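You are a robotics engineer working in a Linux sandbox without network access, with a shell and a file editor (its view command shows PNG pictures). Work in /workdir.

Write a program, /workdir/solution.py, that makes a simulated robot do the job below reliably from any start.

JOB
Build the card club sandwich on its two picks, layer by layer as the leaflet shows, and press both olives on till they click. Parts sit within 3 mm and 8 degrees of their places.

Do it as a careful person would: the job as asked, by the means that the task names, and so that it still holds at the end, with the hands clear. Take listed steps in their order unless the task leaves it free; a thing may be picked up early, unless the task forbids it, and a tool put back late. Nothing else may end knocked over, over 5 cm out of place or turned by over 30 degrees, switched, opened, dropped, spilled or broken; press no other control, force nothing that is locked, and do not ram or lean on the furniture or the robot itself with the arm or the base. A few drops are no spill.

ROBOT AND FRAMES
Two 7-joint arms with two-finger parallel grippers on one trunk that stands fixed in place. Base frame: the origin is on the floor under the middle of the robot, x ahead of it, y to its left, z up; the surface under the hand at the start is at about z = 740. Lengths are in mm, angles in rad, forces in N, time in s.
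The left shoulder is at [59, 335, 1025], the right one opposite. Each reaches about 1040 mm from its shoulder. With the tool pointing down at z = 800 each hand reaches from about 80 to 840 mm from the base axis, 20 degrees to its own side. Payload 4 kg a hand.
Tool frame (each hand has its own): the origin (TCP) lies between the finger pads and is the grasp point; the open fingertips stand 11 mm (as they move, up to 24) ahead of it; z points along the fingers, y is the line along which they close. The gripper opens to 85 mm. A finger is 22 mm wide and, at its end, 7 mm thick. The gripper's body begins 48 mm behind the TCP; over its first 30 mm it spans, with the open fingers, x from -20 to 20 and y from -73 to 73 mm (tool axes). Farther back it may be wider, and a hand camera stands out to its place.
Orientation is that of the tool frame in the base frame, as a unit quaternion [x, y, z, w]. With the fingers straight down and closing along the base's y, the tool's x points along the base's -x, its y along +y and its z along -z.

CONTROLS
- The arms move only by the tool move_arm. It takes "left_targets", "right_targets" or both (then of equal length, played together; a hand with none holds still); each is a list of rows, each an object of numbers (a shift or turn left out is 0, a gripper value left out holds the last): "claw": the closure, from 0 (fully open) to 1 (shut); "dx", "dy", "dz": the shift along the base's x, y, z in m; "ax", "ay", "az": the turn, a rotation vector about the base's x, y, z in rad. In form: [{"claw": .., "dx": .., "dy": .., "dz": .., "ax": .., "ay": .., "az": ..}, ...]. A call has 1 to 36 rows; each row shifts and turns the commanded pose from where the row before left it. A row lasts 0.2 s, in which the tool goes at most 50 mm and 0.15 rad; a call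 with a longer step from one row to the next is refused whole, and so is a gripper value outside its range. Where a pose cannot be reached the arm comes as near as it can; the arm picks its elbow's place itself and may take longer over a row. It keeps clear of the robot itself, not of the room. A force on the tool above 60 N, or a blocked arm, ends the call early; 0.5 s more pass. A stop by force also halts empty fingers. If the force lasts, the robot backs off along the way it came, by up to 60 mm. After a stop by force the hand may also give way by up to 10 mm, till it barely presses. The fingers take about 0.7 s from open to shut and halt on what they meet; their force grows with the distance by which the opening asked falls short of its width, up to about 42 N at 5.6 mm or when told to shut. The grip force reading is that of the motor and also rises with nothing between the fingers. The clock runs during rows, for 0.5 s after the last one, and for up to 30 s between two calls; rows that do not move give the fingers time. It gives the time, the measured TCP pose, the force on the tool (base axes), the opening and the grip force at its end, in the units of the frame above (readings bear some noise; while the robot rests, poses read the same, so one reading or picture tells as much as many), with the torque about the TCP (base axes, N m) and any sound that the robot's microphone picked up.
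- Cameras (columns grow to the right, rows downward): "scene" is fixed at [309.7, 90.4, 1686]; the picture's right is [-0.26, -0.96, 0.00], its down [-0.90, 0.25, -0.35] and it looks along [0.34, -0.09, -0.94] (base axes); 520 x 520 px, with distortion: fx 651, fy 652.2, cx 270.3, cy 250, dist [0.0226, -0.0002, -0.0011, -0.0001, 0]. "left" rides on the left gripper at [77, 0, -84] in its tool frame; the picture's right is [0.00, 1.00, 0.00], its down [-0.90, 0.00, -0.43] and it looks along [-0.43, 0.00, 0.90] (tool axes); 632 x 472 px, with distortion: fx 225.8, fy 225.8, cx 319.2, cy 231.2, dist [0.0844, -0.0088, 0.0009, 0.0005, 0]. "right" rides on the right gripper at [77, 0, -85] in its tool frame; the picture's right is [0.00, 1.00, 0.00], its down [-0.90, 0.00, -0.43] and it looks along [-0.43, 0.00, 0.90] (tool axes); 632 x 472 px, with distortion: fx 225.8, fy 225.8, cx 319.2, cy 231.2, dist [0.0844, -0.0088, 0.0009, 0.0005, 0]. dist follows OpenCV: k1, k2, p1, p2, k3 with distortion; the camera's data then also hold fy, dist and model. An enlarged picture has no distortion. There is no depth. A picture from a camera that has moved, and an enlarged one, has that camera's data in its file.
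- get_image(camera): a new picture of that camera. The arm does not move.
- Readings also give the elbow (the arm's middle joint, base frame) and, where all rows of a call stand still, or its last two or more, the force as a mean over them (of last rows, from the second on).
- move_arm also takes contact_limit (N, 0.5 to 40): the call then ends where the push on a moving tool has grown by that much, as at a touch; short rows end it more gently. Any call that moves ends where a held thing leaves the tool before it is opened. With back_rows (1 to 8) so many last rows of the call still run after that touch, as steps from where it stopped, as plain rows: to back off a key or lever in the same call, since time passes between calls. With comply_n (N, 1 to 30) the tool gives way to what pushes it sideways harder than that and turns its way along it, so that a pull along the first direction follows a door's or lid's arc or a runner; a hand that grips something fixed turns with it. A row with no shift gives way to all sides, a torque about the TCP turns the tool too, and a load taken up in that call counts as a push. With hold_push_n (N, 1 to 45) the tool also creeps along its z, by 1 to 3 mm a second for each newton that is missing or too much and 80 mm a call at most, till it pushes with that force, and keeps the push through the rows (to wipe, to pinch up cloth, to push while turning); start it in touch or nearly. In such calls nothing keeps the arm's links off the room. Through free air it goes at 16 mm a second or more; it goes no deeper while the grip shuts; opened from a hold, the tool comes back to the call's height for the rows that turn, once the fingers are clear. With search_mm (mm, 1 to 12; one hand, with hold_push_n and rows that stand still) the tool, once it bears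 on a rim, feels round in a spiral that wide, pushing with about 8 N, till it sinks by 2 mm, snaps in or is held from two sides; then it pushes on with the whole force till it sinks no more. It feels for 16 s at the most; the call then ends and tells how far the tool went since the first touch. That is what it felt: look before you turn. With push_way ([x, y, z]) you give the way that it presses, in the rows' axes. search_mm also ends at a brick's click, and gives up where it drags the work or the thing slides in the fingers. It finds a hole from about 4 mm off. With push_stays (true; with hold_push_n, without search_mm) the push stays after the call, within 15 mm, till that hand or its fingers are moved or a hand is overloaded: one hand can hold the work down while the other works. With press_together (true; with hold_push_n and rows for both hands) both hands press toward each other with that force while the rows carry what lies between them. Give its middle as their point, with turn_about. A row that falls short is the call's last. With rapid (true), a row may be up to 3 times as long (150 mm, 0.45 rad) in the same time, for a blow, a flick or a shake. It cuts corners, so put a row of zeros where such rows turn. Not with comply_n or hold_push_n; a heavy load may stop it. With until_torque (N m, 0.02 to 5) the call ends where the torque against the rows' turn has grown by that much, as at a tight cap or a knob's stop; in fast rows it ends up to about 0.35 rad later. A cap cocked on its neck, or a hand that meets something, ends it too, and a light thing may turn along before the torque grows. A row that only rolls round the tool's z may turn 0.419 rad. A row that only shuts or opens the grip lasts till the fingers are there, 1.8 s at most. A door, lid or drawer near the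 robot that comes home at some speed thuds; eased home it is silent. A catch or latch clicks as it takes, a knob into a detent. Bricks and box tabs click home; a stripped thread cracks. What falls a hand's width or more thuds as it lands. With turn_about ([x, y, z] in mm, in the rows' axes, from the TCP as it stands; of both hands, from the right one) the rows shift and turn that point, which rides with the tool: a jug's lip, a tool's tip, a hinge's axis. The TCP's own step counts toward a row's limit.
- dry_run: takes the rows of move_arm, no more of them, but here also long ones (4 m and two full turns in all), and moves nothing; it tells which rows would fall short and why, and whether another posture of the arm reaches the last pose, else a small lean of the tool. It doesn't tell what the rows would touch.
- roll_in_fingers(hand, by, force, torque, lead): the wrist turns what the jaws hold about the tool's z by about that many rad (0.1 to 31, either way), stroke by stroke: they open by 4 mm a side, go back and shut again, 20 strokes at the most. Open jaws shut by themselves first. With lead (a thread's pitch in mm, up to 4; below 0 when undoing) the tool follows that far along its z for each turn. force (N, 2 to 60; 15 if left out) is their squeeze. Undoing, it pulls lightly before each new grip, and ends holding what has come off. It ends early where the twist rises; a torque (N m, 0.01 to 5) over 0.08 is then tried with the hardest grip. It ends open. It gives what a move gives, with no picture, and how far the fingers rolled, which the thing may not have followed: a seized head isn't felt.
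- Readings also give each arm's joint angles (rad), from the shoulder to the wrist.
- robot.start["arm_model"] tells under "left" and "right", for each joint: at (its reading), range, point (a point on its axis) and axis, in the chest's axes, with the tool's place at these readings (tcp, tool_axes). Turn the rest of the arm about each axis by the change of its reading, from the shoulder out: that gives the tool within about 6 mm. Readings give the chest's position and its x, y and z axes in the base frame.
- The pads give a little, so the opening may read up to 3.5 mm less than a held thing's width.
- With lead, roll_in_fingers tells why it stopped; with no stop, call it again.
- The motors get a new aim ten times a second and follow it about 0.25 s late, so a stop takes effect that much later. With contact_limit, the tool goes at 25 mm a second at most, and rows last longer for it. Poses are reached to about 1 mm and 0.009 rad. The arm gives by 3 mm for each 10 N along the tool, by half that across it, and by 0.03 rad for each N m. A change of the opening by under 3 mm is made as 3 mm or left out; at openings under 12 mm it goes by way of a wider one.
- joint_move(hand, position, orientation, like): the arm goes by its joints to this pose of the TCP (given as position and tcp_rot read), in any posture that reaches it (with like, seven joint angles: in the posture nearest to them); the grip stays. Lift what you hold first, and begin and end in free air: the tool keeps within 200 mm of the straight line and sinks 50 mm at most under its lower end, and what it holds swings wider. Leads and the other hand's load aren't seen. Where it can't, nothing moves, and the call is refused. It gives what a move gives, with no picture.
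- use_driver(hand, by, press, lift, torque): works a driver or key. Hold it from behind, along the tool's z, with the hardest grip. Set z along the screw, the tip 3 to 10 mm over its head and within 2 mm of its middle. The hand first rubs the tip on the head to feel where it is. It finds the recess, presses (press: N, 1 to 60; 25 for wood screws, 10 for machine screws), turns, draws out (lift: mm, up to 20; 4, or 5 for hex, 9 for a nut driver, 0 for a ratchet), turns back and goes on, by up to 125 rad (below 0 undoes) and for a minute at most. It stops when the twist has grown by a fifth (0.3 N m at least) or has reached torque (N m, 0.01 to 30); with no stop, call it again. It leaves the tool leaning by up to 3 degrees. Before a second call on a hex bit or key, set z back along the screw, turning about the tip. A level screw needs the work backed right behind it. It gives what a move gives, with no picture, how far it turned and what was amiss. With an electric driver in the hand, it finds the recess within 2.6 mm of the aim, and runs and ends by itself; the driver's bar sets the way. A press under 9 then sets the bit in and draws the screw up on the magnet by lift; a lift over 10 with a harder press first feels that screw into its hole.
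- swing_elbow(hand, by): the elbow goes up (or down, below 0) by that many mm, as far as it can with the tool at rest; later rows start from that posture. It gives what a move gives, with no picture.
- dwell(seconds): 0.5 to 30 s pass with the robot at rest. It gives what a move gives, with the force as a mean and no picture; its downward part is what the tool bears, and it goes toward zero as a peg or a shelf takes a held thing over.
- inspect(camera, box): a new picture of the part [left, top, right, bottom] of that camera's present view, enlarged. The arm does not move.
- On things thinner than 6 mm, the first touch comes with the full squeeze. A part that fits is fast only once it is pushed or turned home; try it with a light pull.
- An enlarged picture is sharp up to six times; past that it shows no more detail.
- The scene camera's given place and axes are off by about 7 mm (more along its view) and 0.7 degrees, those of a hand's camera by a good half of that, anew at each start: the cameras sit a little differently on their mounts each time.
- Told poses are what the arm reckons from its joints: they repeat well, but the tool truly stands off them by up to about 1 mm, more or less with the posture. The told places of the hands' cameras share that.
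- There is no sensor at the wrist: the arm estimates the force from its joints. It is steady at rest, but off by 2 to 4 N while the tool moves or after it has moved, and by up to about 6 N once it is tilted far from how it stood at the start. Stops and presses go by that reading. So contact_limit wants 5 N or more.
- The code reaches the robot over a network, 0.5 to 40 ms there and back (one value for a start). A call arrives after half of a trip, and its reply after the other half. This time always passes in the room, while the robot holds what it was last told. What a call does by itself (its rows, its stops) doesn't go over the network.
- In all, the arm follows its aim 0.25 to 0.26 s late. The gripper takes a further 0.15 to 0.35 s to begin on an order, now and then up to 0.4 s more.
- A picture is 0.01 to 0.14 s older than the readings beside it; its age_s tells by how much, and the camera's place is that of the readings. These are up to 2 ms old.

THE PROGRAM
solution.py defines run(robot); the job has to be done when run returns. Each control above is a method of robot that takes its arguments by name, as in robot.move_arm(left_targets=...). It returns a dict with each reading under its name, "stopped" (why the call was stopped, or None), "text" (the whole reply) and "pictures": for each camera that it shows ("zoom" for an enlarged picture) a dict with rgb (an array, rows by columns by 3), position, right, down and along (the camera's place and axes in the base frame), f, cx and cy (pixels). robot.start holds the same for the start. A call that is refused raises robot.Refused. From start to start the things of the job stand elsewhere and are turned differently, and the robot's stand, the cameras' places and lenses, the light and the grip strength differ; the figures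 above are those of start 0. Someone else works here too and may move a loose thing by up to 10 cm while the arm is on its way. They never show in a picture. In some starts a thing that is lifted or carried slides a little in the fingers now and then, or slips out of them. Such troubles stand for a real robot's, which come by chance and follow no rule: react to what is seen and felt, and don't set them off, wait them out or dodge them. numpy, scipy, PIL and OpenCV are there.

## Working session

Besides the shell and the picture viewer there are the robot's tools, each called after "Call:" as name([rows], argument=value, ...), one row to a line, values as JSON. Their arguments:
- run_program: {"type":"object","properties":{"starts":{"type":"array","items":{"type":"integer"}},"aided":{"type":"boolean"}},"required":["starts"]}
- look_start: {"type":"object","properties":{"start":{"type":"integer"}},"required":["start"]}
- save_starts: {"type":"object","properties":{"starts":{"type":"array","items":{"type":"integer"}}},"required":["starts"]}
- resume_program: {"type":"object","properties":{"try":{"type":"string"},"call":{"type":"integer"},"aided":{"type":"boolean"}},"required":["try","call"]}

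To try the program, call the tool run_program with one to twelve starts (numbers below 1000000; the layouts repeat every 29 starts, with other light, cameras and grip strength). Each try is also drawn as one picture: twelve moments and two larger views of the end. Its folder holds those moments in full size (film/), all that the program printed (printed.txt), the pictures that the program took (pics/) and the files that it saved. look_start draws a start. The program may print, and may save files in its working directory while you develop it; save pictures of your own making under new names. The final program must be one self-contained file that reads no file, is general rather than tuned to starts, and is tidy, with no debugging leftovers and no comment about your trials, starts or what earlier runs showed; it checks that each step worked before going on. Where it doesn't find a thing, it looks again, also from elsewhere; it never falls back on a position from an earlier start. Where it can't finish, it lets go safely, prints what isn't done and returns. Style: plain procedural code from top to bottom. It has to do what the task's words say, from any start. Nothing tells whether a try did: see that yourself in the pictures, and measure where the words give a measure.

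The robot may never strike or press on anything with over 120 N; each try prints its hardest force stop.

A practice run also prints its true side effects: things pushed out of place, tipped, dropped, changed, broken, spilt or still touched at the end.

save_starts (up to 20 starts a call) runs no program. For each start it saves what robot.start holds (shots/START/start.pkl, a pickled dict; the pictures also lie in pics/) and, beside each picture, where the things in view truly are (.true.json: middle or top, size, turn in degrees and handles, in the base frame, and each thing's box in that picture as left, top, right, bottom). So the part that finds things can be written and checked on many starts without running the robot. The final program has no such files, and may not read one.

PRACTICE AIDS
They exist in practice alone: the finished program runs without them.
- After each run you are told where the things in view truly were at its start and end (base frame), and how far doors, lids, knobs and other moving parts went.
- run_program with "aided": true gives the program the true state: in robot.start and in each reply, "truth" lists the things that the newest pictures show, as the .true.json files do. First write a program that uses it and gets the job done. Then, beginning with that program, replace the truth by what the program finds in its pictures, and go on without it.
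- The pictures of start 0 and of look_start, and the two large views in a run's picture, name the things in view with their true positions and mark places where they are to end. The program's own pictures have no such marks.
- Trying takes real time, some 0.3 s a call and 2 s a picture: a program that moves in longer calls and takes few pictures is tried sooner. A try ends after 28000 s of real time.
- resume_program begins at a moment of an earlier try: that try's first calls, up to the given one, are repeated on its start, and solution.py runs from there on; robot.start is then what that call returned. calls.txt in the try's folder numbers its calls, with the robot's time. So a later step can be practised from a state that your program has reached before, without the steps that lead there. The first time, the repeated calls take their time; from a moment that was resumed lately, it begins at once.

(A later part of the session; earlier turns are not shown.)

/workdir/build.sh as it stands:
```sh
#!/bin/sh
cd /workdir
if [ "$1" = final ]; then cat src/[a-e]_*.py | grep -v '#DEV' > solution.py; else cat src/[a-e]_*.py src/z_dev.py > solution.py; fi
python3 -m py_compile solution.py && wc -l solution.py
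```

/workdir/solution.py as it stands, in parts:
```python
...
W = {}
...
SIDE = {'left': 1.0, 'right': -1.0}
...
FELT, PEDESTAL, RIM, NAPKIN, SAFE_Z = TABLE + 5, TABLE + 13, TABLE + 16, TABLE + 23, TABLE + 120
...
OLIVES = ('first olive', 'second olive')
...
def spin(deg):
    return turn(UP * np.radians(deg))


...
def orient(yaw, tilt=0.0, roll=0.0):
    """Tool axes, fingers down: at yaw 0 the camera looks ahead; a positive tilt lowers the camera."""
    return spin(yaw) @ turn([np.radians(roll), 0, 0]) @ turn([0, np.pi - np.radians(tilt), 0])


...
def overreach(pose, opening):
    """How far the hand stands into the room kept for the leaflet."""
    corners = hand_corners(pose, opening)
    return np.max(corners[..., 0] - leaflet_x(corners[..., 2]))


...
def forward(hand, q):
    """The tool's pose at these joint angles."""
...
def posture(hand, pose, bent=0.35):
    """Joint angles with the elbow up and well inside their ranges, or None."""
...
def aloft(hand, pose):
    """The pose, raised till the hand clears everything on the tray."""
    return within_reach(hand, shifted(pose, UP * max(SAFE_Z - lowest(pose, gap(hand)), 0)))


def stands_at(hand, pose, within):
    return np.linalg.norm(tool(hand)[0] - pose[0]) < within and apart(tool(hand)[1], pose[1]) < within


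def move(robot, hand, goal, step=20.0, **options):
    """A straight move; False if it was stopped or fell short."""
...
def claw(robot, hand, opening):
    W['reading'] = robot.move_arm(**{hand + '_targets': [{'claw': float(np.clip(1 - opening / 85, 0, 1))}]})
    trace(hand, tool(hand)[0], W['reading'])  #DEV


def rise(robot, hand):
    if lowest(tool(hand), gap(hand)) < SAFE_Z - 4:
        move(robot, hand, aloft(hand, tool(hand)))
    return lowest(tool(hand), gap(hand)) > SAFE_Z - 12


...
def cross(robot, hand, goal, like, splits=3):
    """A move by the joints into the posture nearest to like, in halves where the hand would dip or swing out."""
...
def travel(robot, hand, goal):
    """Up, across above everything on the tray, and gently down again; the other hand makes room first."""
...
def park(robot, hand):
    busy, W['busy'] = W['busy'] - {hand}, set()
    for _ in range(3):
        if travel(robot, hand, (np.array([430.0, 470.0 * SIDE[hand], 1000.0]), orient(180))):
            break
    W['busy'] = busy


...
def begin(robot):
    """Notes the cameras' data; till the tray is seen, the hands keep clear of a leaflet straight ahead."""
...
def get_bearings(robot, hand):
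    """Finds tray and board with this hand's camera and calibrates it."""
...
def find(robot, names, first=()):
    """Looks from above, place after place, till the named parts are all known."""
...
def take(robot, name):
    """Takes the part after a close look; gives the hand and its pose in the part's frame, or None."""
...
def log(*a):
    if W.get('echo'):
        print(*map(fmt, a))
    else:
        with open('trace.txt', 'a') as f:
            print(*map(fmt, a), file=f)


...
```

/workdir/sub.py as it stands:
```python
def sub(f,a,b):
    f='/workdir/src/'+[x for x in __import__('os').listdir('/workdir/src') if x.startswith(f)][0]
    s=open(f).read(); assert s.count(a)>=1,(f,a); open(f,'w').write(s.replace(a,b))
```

```bash
cd /workdir && python3 - <<'E'
from sub import sub
sub('a_', """            if not splits:
                return False
    return (cross""", """            if not splits:
                return move(robot, hand, goal)
    return (cross""")
E
cat > t_cross.py <<'E'

def run(robot):
    begin(robot)
    for hand in SIDE:
        park(robot, hand)
    W['tray']=np.array([645.,60,FELT]),np.eye(3); W['board']=np.array([645.,60,NAPKIN]),spin(-90)
    cases=[('right',[0.11, 0.84, -0.0, 1.23, -0.57, 1.09, 1.76],[-0.27, 0.97, -0.98, 1.27, -2.25, -1.04, -0.36]),
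    ('right',[0.32, 0.91, -0.27, 1.28, -0.3, 0.53, 1.22],[-0.1, 0.74, -0.53, 1.84, -1.09, -0.44, 1.16]),
    ('right',[0.24, 0.84, -0.48, 1.37, -0.81, -0.22, -0.78],[-0.24, 1.01, -0.97, 1.17, -2.26, -1.09, -0.3]),
    ('right',[0.14, 1.12, -0.25, 0.56, 0.16, 1.43, 0.86],[0.17, 1.15, -0.5, 0.52, 0.55, 1.28, 2.78]),
    ('right',[0.26, 1.04, -0.0, 0.79, -0.51, 1.35, 1.7],[-0.08, 1.01, -0.96, 1.16, -2.26, -1.09, -0.3]),
    ('left',[0.44, 1.17, 0.0, 0.4, -0.02, 1.55, 2.23],[0.22, 0.67, -0.0, 1.53, -0.54, 0.72, -0.54]),
    ('left',[0.31, 0.96, -0.0, 0.87, 0.27, 1.32, 1.53],[0.43, 0.76, 0.08, 1.28, -0.22, 0.87, -2.53])]
    rng=np.random.default_rng(int(abs(robot.start['left_position'][0])*10))
    for hand in ('right','left'):
        for other in W['busy']-{hand}: park(robot,other)
        W['busy'].add(hand); claw(robot,hand,18)
        for h,b,a in cases:
            if h!=hand: continue
            for q in (a,b):
                q=np.array(q); g=aloft(hand,forward(hand,q))
                log('== case',hand,q); ok=cross(robot,hand,g,q); log('   ok',ok,stands_at(hand,g,3))
        n=0
        while n<45:
            g=np.array([rng.uniform(590,810),rng.uniform(-300,150)*-SIDE[hand],800]),orient(rng.uniform(0,360),rng.choice([0,15,-15,-30,-75,75,-45]))
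            g=aloft(hand,g)
            if posture(hand,g) is None or overreach(g,18)>0: continue
            n+=1; log('== random',hand,g); ok=travel(robot,hand,g); log('   ok',ok,stands_at(hand,g,3))
E
./build.sh && cat t_cross.py >> solution.py
```

```text
1369 solution.py
```

Call:
run_program(starts=[108161,20])

```text
start 108161: the program ran to its end; ended at 806 s after 201 calls; force stops 0; side effects: none; picture: runs/026_start108161/film.png
truly, at the start (base frame, mm): sandwich board with two picks middle [645.0, 60.0, 788.0], turned -90.0 degrees; card lettuce leaf middle [705.0, -190.0, 755.0], turned -82.0 degrees; card tomato round middle [600.0, 210.0, 756.0], turned -102.0 degrees; card onion round middle [600.0, -90.0, 755.0], turned -75.0 degrees; pale card toast middle [705.0, 310.0, 757.0], turned -96.0 degrees; thick card ham middle [600.0, -190.0, 755.0], turned -80.0 degrees; thick card cheese middle [705.0, 210.0, 755.0], turned -104.0 degrees; seeded card toast middle [600.0, 310.0, 757.0], turned -85.0 degrees; wooden olive middle [795.0, -54.0, 749.0], turned -93.0 degrees; wooden olive middle [743.0, -92.0, 754.0], turned -90.0 degrees; sandwich project tray middle [645.0, 60.0, 748.0], turned -90.0 degrees; club sandwich leaflet middle [927.0, 26.0, 873.0], turned -88.0 degrees
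truly, at the end (base frame, mm): sandwich board with two picks middle [645.0, 60.0, 788.0], turned -90.0 degrees; card lettuce leaf middle [705.0, -190.0, 755.0], turned -82.0 degrees; card tomato round middle [600.0, 210.0, 756.0], turned -102.0 degrees; card onion round middle [600.0, -90.0, 755.0], turned -75.0 degrees; pale card toast middle [705.0, 310.0, 757.0], turned -96.0 degrees; thick card ham middle [600.0, -190.0, 755.0], turned -80.0 degrees; thick card cheese middle [705.0, 210.0, 755.0], turned -104.0 degrees; seeded card toast middle [600.0, 310.0, 757.0], turned -85.0 degrees; wooden olive middle [795.0, -54.0, 749.0], turned -93.0 degrees; wooden olive middle [743.0, -92.0, 754.0], turned -90.0 degrees; sandwich project tray middle [645.0, 60.0, 748.0], turned -90.0 degrees; club sandwich leaflet middle [927.0, 26.0, 873.0], turned -88.0 degrees

start 20: the program ran to its end; ended at 778 s after 202 calls; force stops 0; side effects: none; picture: runs/026_start20/film.png
truly, at the start (base frame, mm): sandwich board with two picks middle [645.0, 60.0, 788.0], turned -90.0 degrees; card lettuce leaf middle [705.0, -190.0, 755.0], turned -82.0 degrees; card tomato round middle [600.0, 210.0, 756.0], turned -102.0 degrees; card onion round middle [600.0, -90.0, 755.0], turned -75.0 degrees; pale card toast middle [705.0, 310.0, 757.0], turned -96.0 degrees; thick card ham middle [600.0, -190.0, 755.0], turned -80.0 degrees; thick card cheese middle [705.0, 210.0, 755.0], turned -104.0 degrees; seeded card toast middle [600.0, 310.0, 757.0], turned -85.0 degrees; wooden olive middle [795.0, -54.0, 749.0], turned -93.0 degrees; wooden olive middle [743.0, -92.0, 754.0], turned -90.0 degrees; sandwich project tray middle [645.0, 60.0,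 748.0], turned -90.0 degrees
truly, at the end (base frame, mm): sandwich board with two picks middle [645.0, 60.0, 788.0], turned -90.0 degrees; card lettuce leaf middle [705.0, -190.0, 755.0], turned -82.0 degrees; card tomato round middle [600.0, 210.0, 756.0], turned -102.0 degrees; card onion round middle [600.0, -90.0, 755.0], turned -75.0 degrees; pale card toast middle [705.0, 310.0, 757.0], turned -96.0 degrees; thick card ham middle [600.0, -190.0, 755.0], turned -80.0 degrees; thick card cheese middle [705.0, 210.0, 755.0], turned -104.0 degrees; seeded card toast middle [600.0, 310.0, 757.0], turned -85.0 degrees; wooden olive middle [795.0, -54.0, 749.0], turned -93.0 degrees; wooden olive middle [743.0, -92.0, 754.0], turned -90.0 degrees; sandwich project tray middle [645.0, 60.0, 748.0], turned -90.0 degrees; club sandwich leaflet middle [927.0, 25.0, 873.0], turned -88.0 degrees
```

```bash
cd /workdir && ./build.sh; for d in runs/026_*; do echo $d; grep -c "ok True True" $d/trace.txt; grep -c "   ok" $d/trace.txt; grep -n "REFUSED\|blocked\|leant\|STOP\|ok .*False\|NO POST" $d/trace.txt | cut -c1-200; done; grep -h -o "dq [0-9.]*" runs/026_*/trace.txt | sort -k2 -n | tail -5
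```

```text
1369 solution.py
runs/026_start108161
104
104
runs/026_start20
104
104
dq 0.28
dq 0.33
dq 0.54
dq 0.66
dq 0.95
```

```bash
cd /workdir && sed -n 1,48p runs/026_start108161/trace.txt | sed 's/err.*gap [0-9.]* [0-9.]*//' | cut -c1-150; grep -h -B3 -A2 "dq 0.[5-9]" runs/026_*/trace.txt | sed 's/err.*gap [0-9.]* [0-9.]*//' | cut -c1-150
```

```text
  t=7.8 cross l [430.0, 470.0, 1000.0]  j [-0.4, 0.3, 0.0, 1.7, -0.0, 1.2, 0.4] dq 0.02  
  t=14.6 cross r [430.0, -470.0, 1000.0]  j [-0.3, 0.3, 0.0, 1.7, -0.0, 1.2, 0.4] dq 0.03  
  t=16.1 claw r [430.1, -470.1, 1000.2]    
== case right [-0.27, 0.97, -0.98, 1.27, -2.25, -1.04, -0.36]
  t=23.9 cross r [702.6, -202.6, 886.0]  j [-0.3, 1.0, -1.0, 1.2, -2.2, -1.0, -0.4] dq 0.02  
   ok True True
== case right [0.11, 0.84, -0.0, 1.23, -0.57, 1.09, 1.76]
  t=31.3 cross r [643.5, -121.5, 886.3]  j [0.1, 0.8, -0.1, 1.2, -0.5, 1.1, 1.7] dq 0.05  
   ok True True
== case right [-0.1, 0.74, -0.53, 1.84, -1.09, -0.44, 1.16]
  t=36.3 cross r [711.3, -202.4, 884.6]  j [-0.1, 0.7, -0.5, 1.8, -1.1, -0.4, 1.1] dq 0.03  
   ok True True
== case right [0.32, 0.91, -0.27, 1.28, -0.3, 0.53, 1.22]
  t=40.0 cross r [657.3, 78.8, 888.3]  j [0.3, 0.9, -0.3, 1.3, -0.3, 0.6, 1.2] dq 0.06  
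   ok True True
== case right [-0.24, 1.01, -0.97, 1.17, -2.26, -1.09, -0.3]
  t=47.2 cross r [720.5, -204.5, 885.9]  j [-0.2, 1.0, -0.9, 1.1, -2.3, -1.1, -0.3] dq 0.03  
   ok True True
== case right [0.24, 0.84, -0.48, 1.37, -0.81, -0.22, -0.78]
  t=52.4 cross r [787.0, 81.2, 1008.7]  j [0.2, 0.9, -0.5, 1.4, -0.8, -0.2, -0.8] dq 0.04  
   ok True True
== case right [0.17, 1.15, -0.5, 0.52, 0.55, 1.28, 2.78]
  t=63.4 cross r [806.5, -140.5, 886.0]  j [0.2, 1.2, -0.5, 0.5, 0.5, 1.3, 2.8] dq 0.03  
   ok True True
== case right [0.14, 1.12, -0.25, 0.56, 0.16, 1.43, 0.86]
  t=69.6 cross r [744.0, -174.7, 884.8]  j [0.1, 1.1, -0.3, 0.5, 0.2, 1.5, 0.9] dq 0.03  
   ok True True
== case right [-0.08, 1.01, -0.96, 1.16, -2.26, -1.09, -0.3]
  t=77.7 cross r [696.4, -105.9, 886.0]  j [-0.1, 1.0, -1.0, 1.1, -2.3, -1.1, -0.3] dq 0.02  
   ok True True
== case right [0.26, 1.04, -0.0, 0.79, -0.51, 1.35, 1.7]
  t=85.7 cross r [663.5, -21.6, 886.3]  j [0.2, 1.0, -0.0, 0.8, -0.5, 1.3, 1.7] dq 0.02  
   ok True True
== random right [590.8, 18.8, 885.9] yaw -5.1 z [-0.26, 0.02, -0.97]
  t=93.0 cross r [590.8, 18.8, 885.9]  j [0.5, 1.2, -0.0, 0.4, -0.1, 1.8, -0.6] dq 0.04  
   ok True True
== random right [601.6, -299.5, 885.9] yaw -4.0 z [0.26, -0.02, -0.97]
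  t=97.0 cross r [601.6, -299.5, 885.9]  j [0.1, 0.5, 0.0, 1.7, 0.0, 0.6, -0.2] dq 0.03  
   ok True True
== random right [622.9, 67.4, 884.6] yaw -22.6 z [0.65, -0.27, -0.71]
  t=100.0 cross r [632.2, -140.5, 888.4]  j [0.5, 0.7, 0.0, 1.4, 0.5, 0.9, -1.0] dq 0.05  
  t=103.2 cross r [622.9, 67.4, 884.6]  j [0.9, 0.9, 0.0, 1.2, 0.9, 1.0, -1.8] dq 0.02  
   ok True True
== random right [601.3, -136.4, 884.6] yaw 122.1 z [-0.38, 0.6, -0.71]
  t=107.2 cross r [612.3, -56.8, 890.2]  j [0.7, 0.9, 0.0, 1.1, 0.5, 1.3, -0.7] dq 0.10  
  t=110.7 cross r [578.2, -114.5, 887.1]  j [0.5, 0.9, 0.1, 1.0, 0.1, 1.5, 0.3] dq 0.17  
  t=114.2 cross r [570.4, -123.1, 889.3]  j [0.2, 1.0, 0.0, 0.9, -0.3, 1.6, 1.2] dq 0.06  
  t=117.8 cross r [601.3, -136.4, 884.6]  j [-0.0, 1.1, -0.1, 0.9, -0.6, 1.6, 2.2] dq 0.06  
  t=315.5 cross r [683.1, -98.6, 943.4]  j [0.7, 0.8, 0.0, 1.9, 2.2, 1.1, 0.3] dq 0.02  
   ok True True
== random right [613.5, -207.3, 900.9] yaw 37.4 z [0.77, 0.59, -0.26]
  t=318.6 cross r [579.4, -215.4, 888.0]  j [0.1, 0.6, -0.5, 2.0, 1.4, 0.8, 0.9] dq 0.66  
  t=320.5 cross r [542.9, -194.3, 889.3]  j [-0.1, 0.5, -0.7, 1.9, 1.0, 0.6, 1.1] dq 0.54  
  t=322.2 cross r [469.4, -184.1, 887.7]  j [-0.4, 0.6, -0.9, 2.0, 0.6, 0.7, 1.1] dq 0.95  
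  t=324.1 cross r [535.4, -166.8, 890.2]  j [-0.5, 0.6, -0.8, 2.0, 0.6, 0.3, 0.9] dq 0.14  
  t=326.1 cross r [583.0, -166.6, 889.3]  j [-0.4, 0.7, -0.7, 2.1, 0.8, -0.2, 0.4] dq 0.20  
```

```bash
cd /workdir && python3 - <<'E'
s=open('t_cross.py').read()
s=s.replace("""    W['tray']=np.array([645.,60,FELT]),np.eye(3); W['board']=np.array([645.,60,NAPKIN]),spin(-90)
""","""    get_bearings(robot,'right'); find(robot,list(OLIVES)); print(take(robot,'first olive') is not None)
""").replace("for hand in ('right','left'):","for hand in ('right',):").replace("claw(robot,hand,18)","rise(robot,hand)").replace("n<45","n<70")
open('t_cross.py','w').write(s)
E
./build.sh && cat t_cross.py >> solution.py
```

```text
1369 solution.py
```

Call:
run_program(starts=[108161,98802])

```text
start 108161: the program crashed; ended at 63 s after 22 calls; force stops 0; side effects: none; picture: runs/027_start108161/film.png
truly, at the start (base frame, mm): sandwich board with two picks middle [645.0, 60.0, 788.0], turned -90.0 degrees; card lettuce leaf middle [705.0, -190.0, 755.0], turned -82.0 degrees; card tomato round middle [600.0, 210.0, 756.0], turned -102.0 degrees; card onion round middle [600.0, -90.0, 755.0], turned -75.0 degrees; pale card toast middle [705.0, 310.0, 757.0], turned -96.0 degrees; thick card ham middle [600.0, -190.0, 755.0], turned -80.0 degrees; thick card cheese middle [705.0, 210.0, 755.0], turned -104.0 degrees; seeded card toast middle [600.0, 310.0, 757.0], turned -85.0 degrees; wooden olive middle [795.0, -54.0, 749.0], turned -93.0 degrees; wooden olive middle [743.0, -92.0, 754.0], turned -90.0 degrees; sandwich project tray middle [645.0, 60.0, 748.0], turned -90.0 degrees; club sandwich leaflet middle [927.0, 26.0, 873.0], turned -88.0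 degrees
truly, at the end (base frame, mm): sandwich board with two picks middle [645.0, 60.0, 788.0], turned -90.0 degrees; card lettuce leaf middle [705.0, -190.0, 755.0], turned -82.0 degrees; card tomato round middle [600.0, 210.0, 756.0], turned -102.0 degrees; card onion round middle [600.0, -90.0, 755.0], turned -75.0 degrees; pale card toast middle [705.0, 310.0, 757.0], turned -96.0 degrees; thick card ham middle [600.0, -190.0, 755.0], turned -80.0 degrees; thick card cheese middle [705.0, 210.0, 755.0], turned -104.0 degrees; seeded card toast middle [600.0, 310.0, 757.0], turned -85.0 degrees; wooden olive middle [795.0, -54.0, 749.0], turned -93.0 degrees; wooden olive middle [743.0, -92.0, 754.0], turned -90.0 degrees; sandwich project tray middle [645.0, 60.0, 748.0], turned -90.0 degrees
Traceback (most recent call last):
  File "solution.py", line 1375, in run
    get_bearings(robot,'right'); find(robot,list(OLIVES)); print(take(robot,'first olive') is not None)
                                 ~~~~^^^^^^^^^^^^^^^^^^^^
  File "solution.py", line 1051, in find
    survey(robot, point, missing)
    ~~~~~~^^^^^^^^^^^^^^^^^^^^^^^
  File "solution.py", line 1039, in survey
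    pose = locate(robot, hand, view, name, point)
  File "solution.py", line 1022, in locate
    for near in likely_poses(view, name, point):
                ~~~~~~~~~~~~^^^^^^^^^^^^^^^^^^^
  File "solution.py", line 1003, in likely_poses
    return [(p, np.eye(3)) for p in on_picks + spot_olives(view, near, 250)]
                                               ~~~~~~~~~~~^^^^^^^^^^^^^^^^^
  File "solution.py", line 639, in spot_olives
    green, eye = likeness(view, rgb, OLIVE_TINT), camera(view)[0]
                 ~~~~~~~~^^^^^^^^^^^^^^^^^^^^^^^
  File "solution.py", line 374, in likeness
    d, size = tints(rgb) - W['felt'][view['hand']] - tint, np.hypot(*tint)
                           ~~~~~~~~~^^^^^^^^^^^^^^
KeyError: 'left'

start 98802: the program crashed; ended at 106 s after 39 calls; force stops 0; side effects: none; picture: runs/027_start98802/film.png
truly, at the start (base frame, mm): sandwich board with two picks middle [645.0, -40.0, 788.0], turned -90.0 degrees; card lettuce leaf middle [705.0, -290.0, 755.0], turned -82.0 degrees; card tomato round middle [600.0, 110.0, 756.0], turned -102.0 degrees; card onion round middle [600.0, -190.0, 755.0], turned -75.0 degrees; pale card toast middle [705.0, 210.0, 757.0], turned -96.0 degrees; thick card ham middle [600.0, -290.0, 755.0], turned -80.0 degrees; thick card cheese middle [705.0, 110.0, 755.0], turned -104.0 degrees; seeded card toast middle [600.0, 210.0, 757.0], turned -85.0 degrees; wooden olive middle [673.0, -162.0, 754.0], turned -117.0 degrees; wooden olive middle [801.0, -193.0, 749.0], turned -97.0 degrees; sandwich project tray middle [645.0, -40.0, 748.0], turned -90.0 degrees
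truly, at the end (base frame, mm): sandwich board with two picks middle [578.0, -5.0, 788.0], turned -89.0 degrees; card lettuce leaf middle [705.0, -290.0, 755.0], turned -82.0 degrees; card tomato round middle [600.0, 110.0, 756.0], turned -102.0 degrees; card onion round middle [600.0, -190.0, 755.0], turned -75.0 degrees; pale card toast middle [705.0, 210.0, 757.0], turned -96.0 degrees; thick card ham middle [600.0, -290.0, 755.0], turned -80.0 degrees; thick card cheese middle [705.0, 110.0, 755.0], turned -104.0 degrees; seeded card toast middle [600.0, 210.0, 757.0], turned -85.0 degrees; wooden olive middle [675.0, -163.0, 754.0], turned -27.0 degrees; wooden olive middle [801.0, -193.0, 749.0], turned -97.0 degrees; sandwich project tray middle [645.0, -40.0, 748.0], turned -90.0 degrees
Traceback (most recent call last):
  File "solution.py", line 1375, in run
    get_bearings(robot,'right'); find(robot,list(OLIVES)); print(take(robot,'first olive') is not None)
                                 ~~~~^^^^^^^^^^^^^^^^^^^^
  File "solution.py", line 1051, in find
    survey(robot, point, missing)
    ~~~~~~^^^^^^^^^^^^^^^^^^^^^^^
  File "solution.py", line 1039, in survey
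    pose = locate(robot, hand, view, name, point)
  File "solution.py", line 1022, in locate
    for near in likely_poses(view, name, point):
                ~~~~~~~~~~~~^^^^^^^^^^^^^^^^^^^
  File "solution.py", line 1003, in likely_poses
    return [(p, np.eye(3)) for p in on_picks + spot_olives(view, near, 250)]
                                               ~~~~~~~~~~~^^^^^^^^^^^^^^^^^
  File "solution.py", line 639, in spot_olives
    green, eye = likeness(view, rgb, OLIVE_TINT), camera(view)[0]
                 ~~~~~~~~^^^^^^^^^^^^^^^^^^^^^^^
  File "solution.py", line 374, in likeness
    d, size = tints(rgb) - W['felt'][view['hand']] - tint, np.hypot(*tint)
                           ~~~~~~~~~^^^^^^^^^^^^^^
KeyError: 'left'
```

```bash
cd /workdir && ./build.sh; for d in runs/027_*; do echo $d; grep -c "ok True True" $d/trace.txt; grep -c "   ok" $d/trace.txt; grep -n "REFUSED\|blocked\|leant\|STOP\|ok .*False\|NO POST" $d/trace.txt | cut -c1-170; tail -2 $d/trace.txt | cut -c1-150; done; grep -h -o "dq [0-9.]*" runs/027_*/trace.txt | sort -k2 -n | tail -5
```

```text
1369 solution.py
runs/027_start108161
0
0
    fit fit_napkin see_board [639.1, 68.4, 767.0] yaw -90.1 z [-0.0, -0.0, 1.0] moved [-0.28, 1.97, 3.95] hit 166 / 166
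    fit fit_napkin fit_board [639.1, 68.4, 767.0] yaw -90.1 z [-0.0, -0.0, 1.0] moved [-0.01, 0.03, 0.07] hit 164 / 164
runs/027_start98802
0
0
    fit fit_napkin see_board [576.8, -7.3, 761.0] yaw -88.5 z [0.0, 0.0, 1.0] moved [-1.29, -3.94, -0.84] hit 164 / 166
    fit fit_napkin fit_board [576.8, -7.3, 761.0] yaw -88.5 z [0.0, 0.0, 1.0] moved [0.0, 0.0, -0.0] hit 168 / 168
dq 0.08
dq 0.09
dq 0.10
dq 0.10
dq 0.10
```

```bash
cd /workdir && grep -v "fit_napkin see_board" runs/027_start98802/trace.txt | sed 's/ err .* F / F /' | cut -c1-170; grep -v "fit_napkin see_board" runs/023_start98802/trace.txt | sed 's/ err .* F / F /' | cut -c1-170 | sed -n 1,32p
```

```text
  t=7.3 cross l [430.0, 470.0, 1000.0] F [0.6, 0.8, -0.1] gap 85.1 0.1 j [-0.4, 0.3, 0.0, 1.7, -0.0, 1.2, 0.4] dq 0.02  
  t=14.3 cross r [430.0, -470.0, 1000.0] F [0.7, 1.6, -0.3] gap 85.1 0.0 j [-0.4, 0.3, -0.0, 1.7, 0.0, 1.2, 0.4] dq 0.04  
  t=18.1 cross r [550.0, -100.0, 1050.0] F [0.9, -0.7, 0.4] gap 85.1 0.0 j [0.6, 0.3, -0.0, 1.6, 0.3, 0.9, -0.7] dq 0.02  
  view v001_get_bearings
    fit fit_tray see_tray [650.8, -35.6, 749.7] yaw 0.5 z [-0.0, -0.0, 1.0] moved [-2.2, 0.44, 4.7] hit 176 / 176
    fit fit_napkin fit_board [650.0, -35.6, 768.5] yaw -89.4 z [0.0, -0.0, 1.0] moved [-0.01, -0.03, 0.16] hit 173 / 173
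  view v002_get_bearings
    fit fit_napkin fit_board [648.5, -36.8, 766.7] yaw -89.5 z [-0.0, -0.0, 1.0] moved [0.01, 0.01, -0.04] hit 177 / 177
  t=27.7 cross r [604.3, -59.2, 903.0] F [0.2, 0.2, 0.1] gap 85.1 0.1 j [0.5, 0.6, 0.0, 1.6, -0.0, 0.6, 1.9] dq 0.01  
  view v003_calibrate
    fit fit_napkin fit_board [641.1, -37.8, 763.8] yaw -89.5 z [0.01, 0.0, 1.0] moved [-0.01, 0.0, 0.01] hit 158 / 158
  t=35.0 cross r [597.0, -60.3, 900.0] F [1.1, 1.3, 0.0] gap 85.1 0.1 j [0.5, 0.6, -0.0, 1.6, -0.0, 0.6, 0.0] dq 0.02  
  view v004_calibrate
    fit fit_napkin fit_board [646.9, -36.0, 766.1] yaw -89.5 z [-0.0, 0.0, 1.0] moved [-0.0, -0.0, 0.02] hit 179 / 179
  t=38.1 cross r [596.8, -111.8, 885.5] F [0.0, 2.1, 0.2] gap 85.1 0.1 j [0.2, 0.7, -0.0, 1.5, -0.4, 0.8, 0.5] dq 0.02  
  t=40.3 cross r [632.1, -141.0, 898.5] F [0.5, 1.5, 0.0] gap 85.1 0.1 j [-0.0, 0.8, -0.0, 1.4, -0.8, 1.0, 1.0] dq 0.02  
  view v005_calibrate
    fit fit_napkin fit_board [646.9, -38.2, 765.8] yaw -89.7 z [-0.0, -0.0, 1.0] moved [0.0, -0.0, 0.01] hit 164 / 164
  t=42.7 cross r [552.6, -107.8, 888.0] F [2.1, 1.4, 0.5] gap 85.1 0.1 j [0.2, 0.7, -0.0, 1.4, -0.4, 1.1, 0.4] dq 0.09  
  t=44.7 cross r [521.7, -101.3, 871.9] F [2.0, 0.5, 0.0] gap 85.1 0.0 j [0.4, 0.7, -0.0, 1.4, 0.0, 1.1, 0.0] dq 0.10  
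  t=46.8 cross r [536.3, -74.9, 888.5] F [-0.6, 0.8, -0.6] gap 85.1 0.1 j [0.7, 0.7, -0.0, 1.4, 0.4, 1.1, -0.5] dq 0.04  
  t=49.0 cross r [553.5, 12.0, 898.5] F [-0.1, -0.4, -0.2] gap 85.1 0.0 j [0.9, 0.8, 0.0, 1.5, 0.8, 1.0, -1.0] dq 0.01  
  view v006_calibrate
    fit fit_napkin fit_board [647.1, -34.4, 765.0] yaw -89.3 z [-0.0, 0.0, 1.0] moved [-0.01, 0.01, 0.02] hit 158 / 159
  t=53.3 cross r [602.9, -57.0, 901.3] F [-0.2, 0.9, 0.1] gap 85.1 0.1 j [0.5, 0.6, 0.0, 1.6, -0.0, 0.6, -1.9] dq 0.03  
  view v007_calibrate
    fit fit_napkin fit_board [579.3, -8.0, 764.3] yaw -88.4 z [-0.0, 0.01, 1.0] moved [0.0, -0.04, 0.06] hit 124 / 125
calibrated right 6 [-10.65, -55.72, 2.84] [-12.22, -1.56, 7.45] [629.3, -23.0, 765.36, -96.98] 38.97
  t=58.7 cross r [550.0, -140.0, 1050.0] F [0.7, 1.3, 0.0] gap 85.1 0.0 j [0.5, 0.3, -0.0, 1.6, 0.3, 0.9, -0.6] dq 0.03  
  view v008_get_bearings
    fit fit_tray see_tray [649.1, -36.9, 748.2] yaw 0.5 z [-0.0, -0.0, 1.0] moved [-0.85, -0.86, 3.24] hit 162 / 176
    fit fit_napkin fit_board [581.1, -1.7, 766.1] yaw -88.3 z [-0.0, -0.01, 1.0] moved [0.0, -0.03, 0.07] hit 166 / 166
  view v009_get_bearings
    fit fit_napkin fit_board [580.3, -2.1, 766.1] yaw -88.2 z [-0.0, -0.0, 1.0] moved [-0.0, 0.0, -0.01] hit 171 / 171
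  t=68.0 cross r [538.5, -28.8, 902.4] F [0.5, 0.4, 0.8] gap 85.1 0.1 j [0.6, 0.5, -0.0, 1.7, 0.0, 0.6, 1.9] dq 0.02  
  view v010_calibrate
    fit fit_napkin fit_board [573.6, -3.2, 764.2] yaw -88.2 z [0.01, 0.0, 1.0] moved [-0.01, -0.0, 0.02] hit 160 / 160
  t=75.3 cross r [531.9, -30.1, 900.4] F [1.2, 0.3, 0.3] gap 85.1 0.1 j [0.6, 0.5, -0.0, 1.7, 0.0, 0.5, 0.0] dq 0.02  
  view v011_calibrate
    fit fit_napkin fit_board [579.0, -0.7, 765.9] yaw -88.2 z [-0.0, -0.0, 1.0] moved [-0.0, -0.0, 0.01] hit 179 / 179
  t=78.5 cross r [534.2, -84.3, 885.1] F [0.6, 1.5, -0.1] gap 85.1 0.1 j [0.3, 0.6, -0.0, 1.7, -0.4, 0.8, 0.5] dq 0.04  
  t=80.9 cross r [574.9, -106.7, 898.5] F [0.4, 1.4, -1.6] gap 85.1 0.1 j [0.1, 0.7, 0.0, 1.6, -0.9, 1.0, 1.1] dq 0.02  
  view v012_calibrate
    fit fit_napkin fit_board [579.4, -2.9, 765.7] yaw -88.4 z [-0.0, -0.01, 1.0] moved [0.0, 0.0, -0.0] hit 164 / 164
  t=83.5 cross r [484.0, -82.2, 888.3] F [1.6, 1.4, -1.6] gap 85.1 0.0 j [0.3, 0.6, -0.0, 1.6, -0.4, 1.1, 0.5] dq 0.08  
  t=85.6 cross r [451.2, -84.6, 872.4] F [-0.3, 1.5, -0.2] gap 85.1 0.0 j [0.6, 0.6, 0.0, 1.6, -0.0, 1.1, 0.0] dq 0.10  
  t=87.8 cross r [469.3, -58.6, 888.9] F [-0.5, 0.3, -0.3] gap 85.1 0.1 j [0.8, 0.6, 0.0, 1.6, 0.4, 1.1, -0.5] dq 0.04  
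  t=90.2 cross r [481.3, 37.7, 898.5] F [0.2, -0.8, -0.3] gap 85.1 0.0 j [1.1, 0.7, 0.0, 1.6, 0.9, 1.0, -1.1] dq 0.02  
  view v013_calibrate
    fit fit_napkin fit_board [578.6, 1.4, 765.1] yaw -88.0 z [-0.0, 0.0, 1.0] moved [-0.01, 0.01, 0.02] hit 158 / 158
  t=94.5 cross r [537.0, -25.5, 901.3] F [0.7, -0.7, 0.9] gap 85.1 0.1 j [0.6, 0.5, 0.0, 1.7, -0.0, 0.6, -1.9] dq 0.04  
  view v014_calibrate
    fit fit_napkin fit_board [579.3, -7.1, 765.0] yaw -88.4 z [-0.01, 0.01, 1.0] moved [-0.0, -0.01, 0.02] hit 164 / 164
calibrated right 6 [1.8, 0.62, 4.2] [-0.27, -0.05, 0.1] [578.06, -3.37, 761.81, -88.37] 0.87
  t=102.6 cross r [430.0, -470.0, 1000.0] F [0.9, 0.2, 0.5] gap 85.1 0.0 j [-0.4, 0.3, -0.0, 1.7, 0.0, 1.2, 0.4] dq 0.04  
  t=106.4 cross l [537.7, 133.1, 1010.0] F [1.0, 0.5, -0.5] gap 85.1 0.1 j [0.5, 0.3, -0.0, 1.7, 0.3, 0.8, -0.7] dq 0.02  
  view v015_survey
    fit fit_tray survey [644.1, -41.8, 742.4] yaw 0.2 z [0.0, 0.0, 1.0] moved [-5.02, -4.93, -2.63] hit 95 / 104
    fit fit_napkin fit_board [576.8, -7.3, 761.0] yaw -88.5 z [0.0, 0.0, 1.0] moved [0.0, 0.0, -0.0] hit 168 / 168
  t=7.3 cross l [430.0, 470.0, 1000.0] F [0.6, 0.8, -0.1] gap 85.1 0.1 j [-0.4, 0.3, 0.0, 1.7, -0.0, 1.2, 0.4] dq 0.02  
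  t=14.3 cross r [430.0, -470.0, 1000.0] F [0.7, 1.6, -0.3] gap 85.1 0.0 j [-0.4, 0.3, -0.0, 1.7, 0.0, 1.2, 0.4] dq 0.04  
  t=18.1 cross r [550.0, -100.0, 1050.0] F [0.9, -0.7, 0.4] gap 85.1 0.0 j [0.6, 0.3, -0.0, 1.6, 0.3, 0.9, -0.7] dq 0.02  
  view v001_get_bearings
    fit fit_tray see_tray [650.8, -35.6, 749.7] yaw 0.5 z [-0.0, -0.0, 1.0] moved [-2.2, 0.44, 4.69] hit 176 / 176
    fit fit_napkin fit_board [650.0, -35.6, 768.5] yaw -89.4 z [0.0, -0.0, 1.0] moved [-0.02, -0.03, 0.18] hit 173 / 173
  view v002_get_bearings
    fit fit_napkin fit_board [648.4, -36.8, 766.6] yaw -89.5 z [-0.0, -0.0, 1.0] moved [0.01, 0.01, -0.04] hit 177 / 177
  t=28.0 cross r [604.2, -59.2, 902.9] F [0.2, 0.0, 0.7] gap 85.1 0.1 j [0.5, 0.6, 0.0, 1.6, -0.0, 0.6, 1.9] dq 0.02  
  view v003_calibrate
    fit fit_napkin fit_board [640.9, -37.9, 762.9] yaw -89.5 z [0.01, 0.0, 1.0] moved [-0.0, 0.0, 0.01] hit 158 / 158
  t=35.4 cross r [596.8, -60.4, 899.2] F [0.0, 0.8, -0.5] gap 85.1 0.1 j [0.5, 0.6, 0.0, 1.6, -0.0, 0.6, 0.0] dq 0.02  
  view v004_calibrate
    fit fit_napkin fit_board [647.1, -36.2, 766.3] yaw -89.5 z [-0.0, -0.0, 1.0] moved [-0.0, 0.0, 0.01] hit 179 / 179
  t=38.5 cross r [597.1, -111.6, 885.5] F [-0.1, 1.6, 0.0] gap 85.1 0.1 j [0.2, 0.7, -0.0, 1.5, -0.4, 0.8, 0.5] dq 0.03  
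  t=40.6 cross r [632.2, -141.2, 898.5] F [0.8, 1.4, 0.0] gap 85.1 0.1 j [-0.0, 0.8, -0.0, 1.4, -0.8, 1.0, 1.0] dq 0.02  
  view v005_calibrate
    fit fit_napkin fit_board [647.2, -38.4, 765.8] yaw -89.7 z [-0.0, -0.01, 1.0] moved [-0.0, 0.01, -0.01] hit 164 / 164
  t=43.1 cross r [553.1, -108.1, 887.9] F [0.9, 1.7, -0.3] gap 85.1 0.1 j [0.2, 0.7, -0.0, 1.4, -0.4, 1.1, 0.4] dq 0.09  
  t=45.1 cross r [522.4, -101.3, 872.0] F [0.3, 1.0, 0.5] gap 85.1 0.0 j [0.4, 0.7, -0.0, 1.4, 0.0, 1.1, -0.0] dq 0.11  
  t=47.1 cross r [537.5, -74.7, 888.7] F [1.4, 0.4, 0.2] gap 85.1 0.1 j [0.7, 0.7, 0.0, 1.4, 0.4, 1.1, -0.5] dq 0.03  
  t=49.4 cross r [553.7, 11.8, 898.5] F [1.1, -1.1, 0.8] gap 85.1 0.0 j [0.9, 0.8, 0.0, 1.5, 0.8, 1.0, -1.0] dq 0.02  
  view v006_calibrate
    fit fit_napkin fit_board [647.2, -34.4, 765.0] yaw -89.3 z [-0.0, 0.0, 1.0] moved [-0.0, 0.0, 0.01] hit 158 / 159
  t=53.9 cross r [603.0, -57.0, 901.2] F [0.5, 0.2, -1.0] gap 85.1 0.1 j [0.5, 0.6, 0.0, 1.6, -0.0, 0.6, -1.9] dq 0.03  
  view v007_calibrate
    fit fit_napkin fit_board [646.2, -42.3, 764.4] yaw -89.6 z [-0.0, 0.01, 1.0] moved [-0.01, -0.01, 0.02] hit 165 / 165
calibrated right 6 [0.68, 1.8, 3.88] [-0.11, 0.28, -0.6] [645.34, -38.78, 762.1, -88.88] 1.04
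  t=62.1 cross r [430.0, -470.0, 1000.0] F [0.6, 0.0, 0.3] gap 85.1 0.0 j [-0.4, 0.3, -0.0, 1.7, 0.0, 1.2, 0.4] dq 0.04  
  t=66.4 cross l [550.0, 20.0, 1050.0] F [0.0, 1.2, -1.0] gap 85.1 0.1 j [0.7, 0.4, -0.0, 1.4, 0.3, 1.0, -0.9] dq 0.02  
  view v008_get_bearings
    fit fit_tray see_tray [644.7, -42.0, 741.9] yaw 0.2 z [0.01, 0.0, 1.0] moved [0.68, -0.01, -3.05] hit 176 / 176
```

```bash
cd /workdir; ls; cat build.sh; wc -l src/*.py; cat t_cross.py
```

```text
__pycache__
build.sh
cal0.py
cal1.py
col.py
ed.py
ed2.py
geo.py
geo2.py
lib0.py
m1.py
off.py
pics
pk.py
rep.py
runs
sh.py
sheet.py
shots
solution.py
src
src_016
src_022
src_023pre
src_024
src_025
src_old
start0
sub.py
t1.py
t10.py
t11.py
t12.py
t13.py
t14.py
t15.py
t16.py
t2.py
t3.py
t4.py
t5.py
t6.py
t7.py
t8.py
t9.py
t_cross.py
t_gather.py
t_phys.py
t_press.py
tr.sh
v
#!/bin/sh
cd /workdir
if [ "$1" = final ]; then cat src/[a-e]_*.py | grep -v '#DEV' > solution.py; else cat src/[a-e]_*.py src/z_dev.py > solution.py; fi
python3 -m py_compile solution.py && wc -l solution.py
  318 src/a_motion.py
  167 src/b_camera.py
  248 src/c_see.py
  201 src/d_plan.py
  365 src/e_job.py
   70 src/z_dev.py
 1369 total

def run(robot):
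    begin(robot)
    for hand in SIDE:
        park(robot, hand)
    get_bearings(robot,'right'); find(robot,list(OLIVES)); print(take(robot,'first olive') is not None)
    cases=[('right',[0.11, 0.84, -0.0, 1.23, -0.57, 1.09, 1.76],[-0.27, 0.97, -0.98, 1.27, -2.25, -1.04, -0.36]),
    ('right',[0.32, 0.91, -0.27, 1.28, -0.3, 0.53, 1.22],[-0.1, 0.74, -0.53, 1.84, -1.09, -0.44, 1.16]),
    ('right',[0.24, 0.84, -0.48, 1.37, -0.81, -0.22, -0.78],[-0.24, 1.01, -0.97, 1.17, -2.26, -1.09, -0.3]),
    ('right',[0.14, 1.12, -0.25, 0.56, 0.16, 1.43, 0.86],[0.17, 1.15, -0.5, 0.52, 0.55, 1.28, 2.78]),
    ('right',[0.26, 1.04, -0.0, 0.79, -0.51, 1.35, 1.7],[-0.08, 1.01, -0.96, 1.16, -2.26, -1.09, -0.3]),
    ('left',[0.44, 1.17, 0.0, 0.4, -0.02, 1.55, 2.23],[0.22, 0.67, -0.0, 1.53, -0.54, 0.72, -0.54]),
    ('left',[0.31, 0.96, -0.0, 0.87, 0.27, 1.32, 1.53],[0.43, 0.76, 0.08, 1.28, -0.22, 0.87, -2.53])]
    rng=np.random.default_rng(int(abs(robot.start['left_position'][0])*10))
    for hand in ('right',):
        for other in W['busy']-{hand}: park(robot,other)
        W['busy'].add(hand); rise(robot,hand)
        for h,b,a in cases:
            if h!=hand: continue
            for q in (a,b):
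                q=np.array(q); g=aloft(hand,forward(hand,q))
                log('== case',hand,q); ok=cross(robot,hand,g,q); log('   ok',ok,stands_at(hand,g,3))
        n=0
        while n<70:
            g=np.array([rng.uniform(590,810),rng.uniform(-300,150)*-SIDE[hand],800]),orient(rng.uniform(0,360),rng.choice([0,15,-15,-30,-75,75,-45]))
            g=aloft(hand,g)
            if posture(hand,g) is None or overreach(g,18)>0: continue
            n+=1; log('== random',hand,g); ok=travel(robot,hand,g); log('   ok',ok,stands_at(hand,g,3))
```

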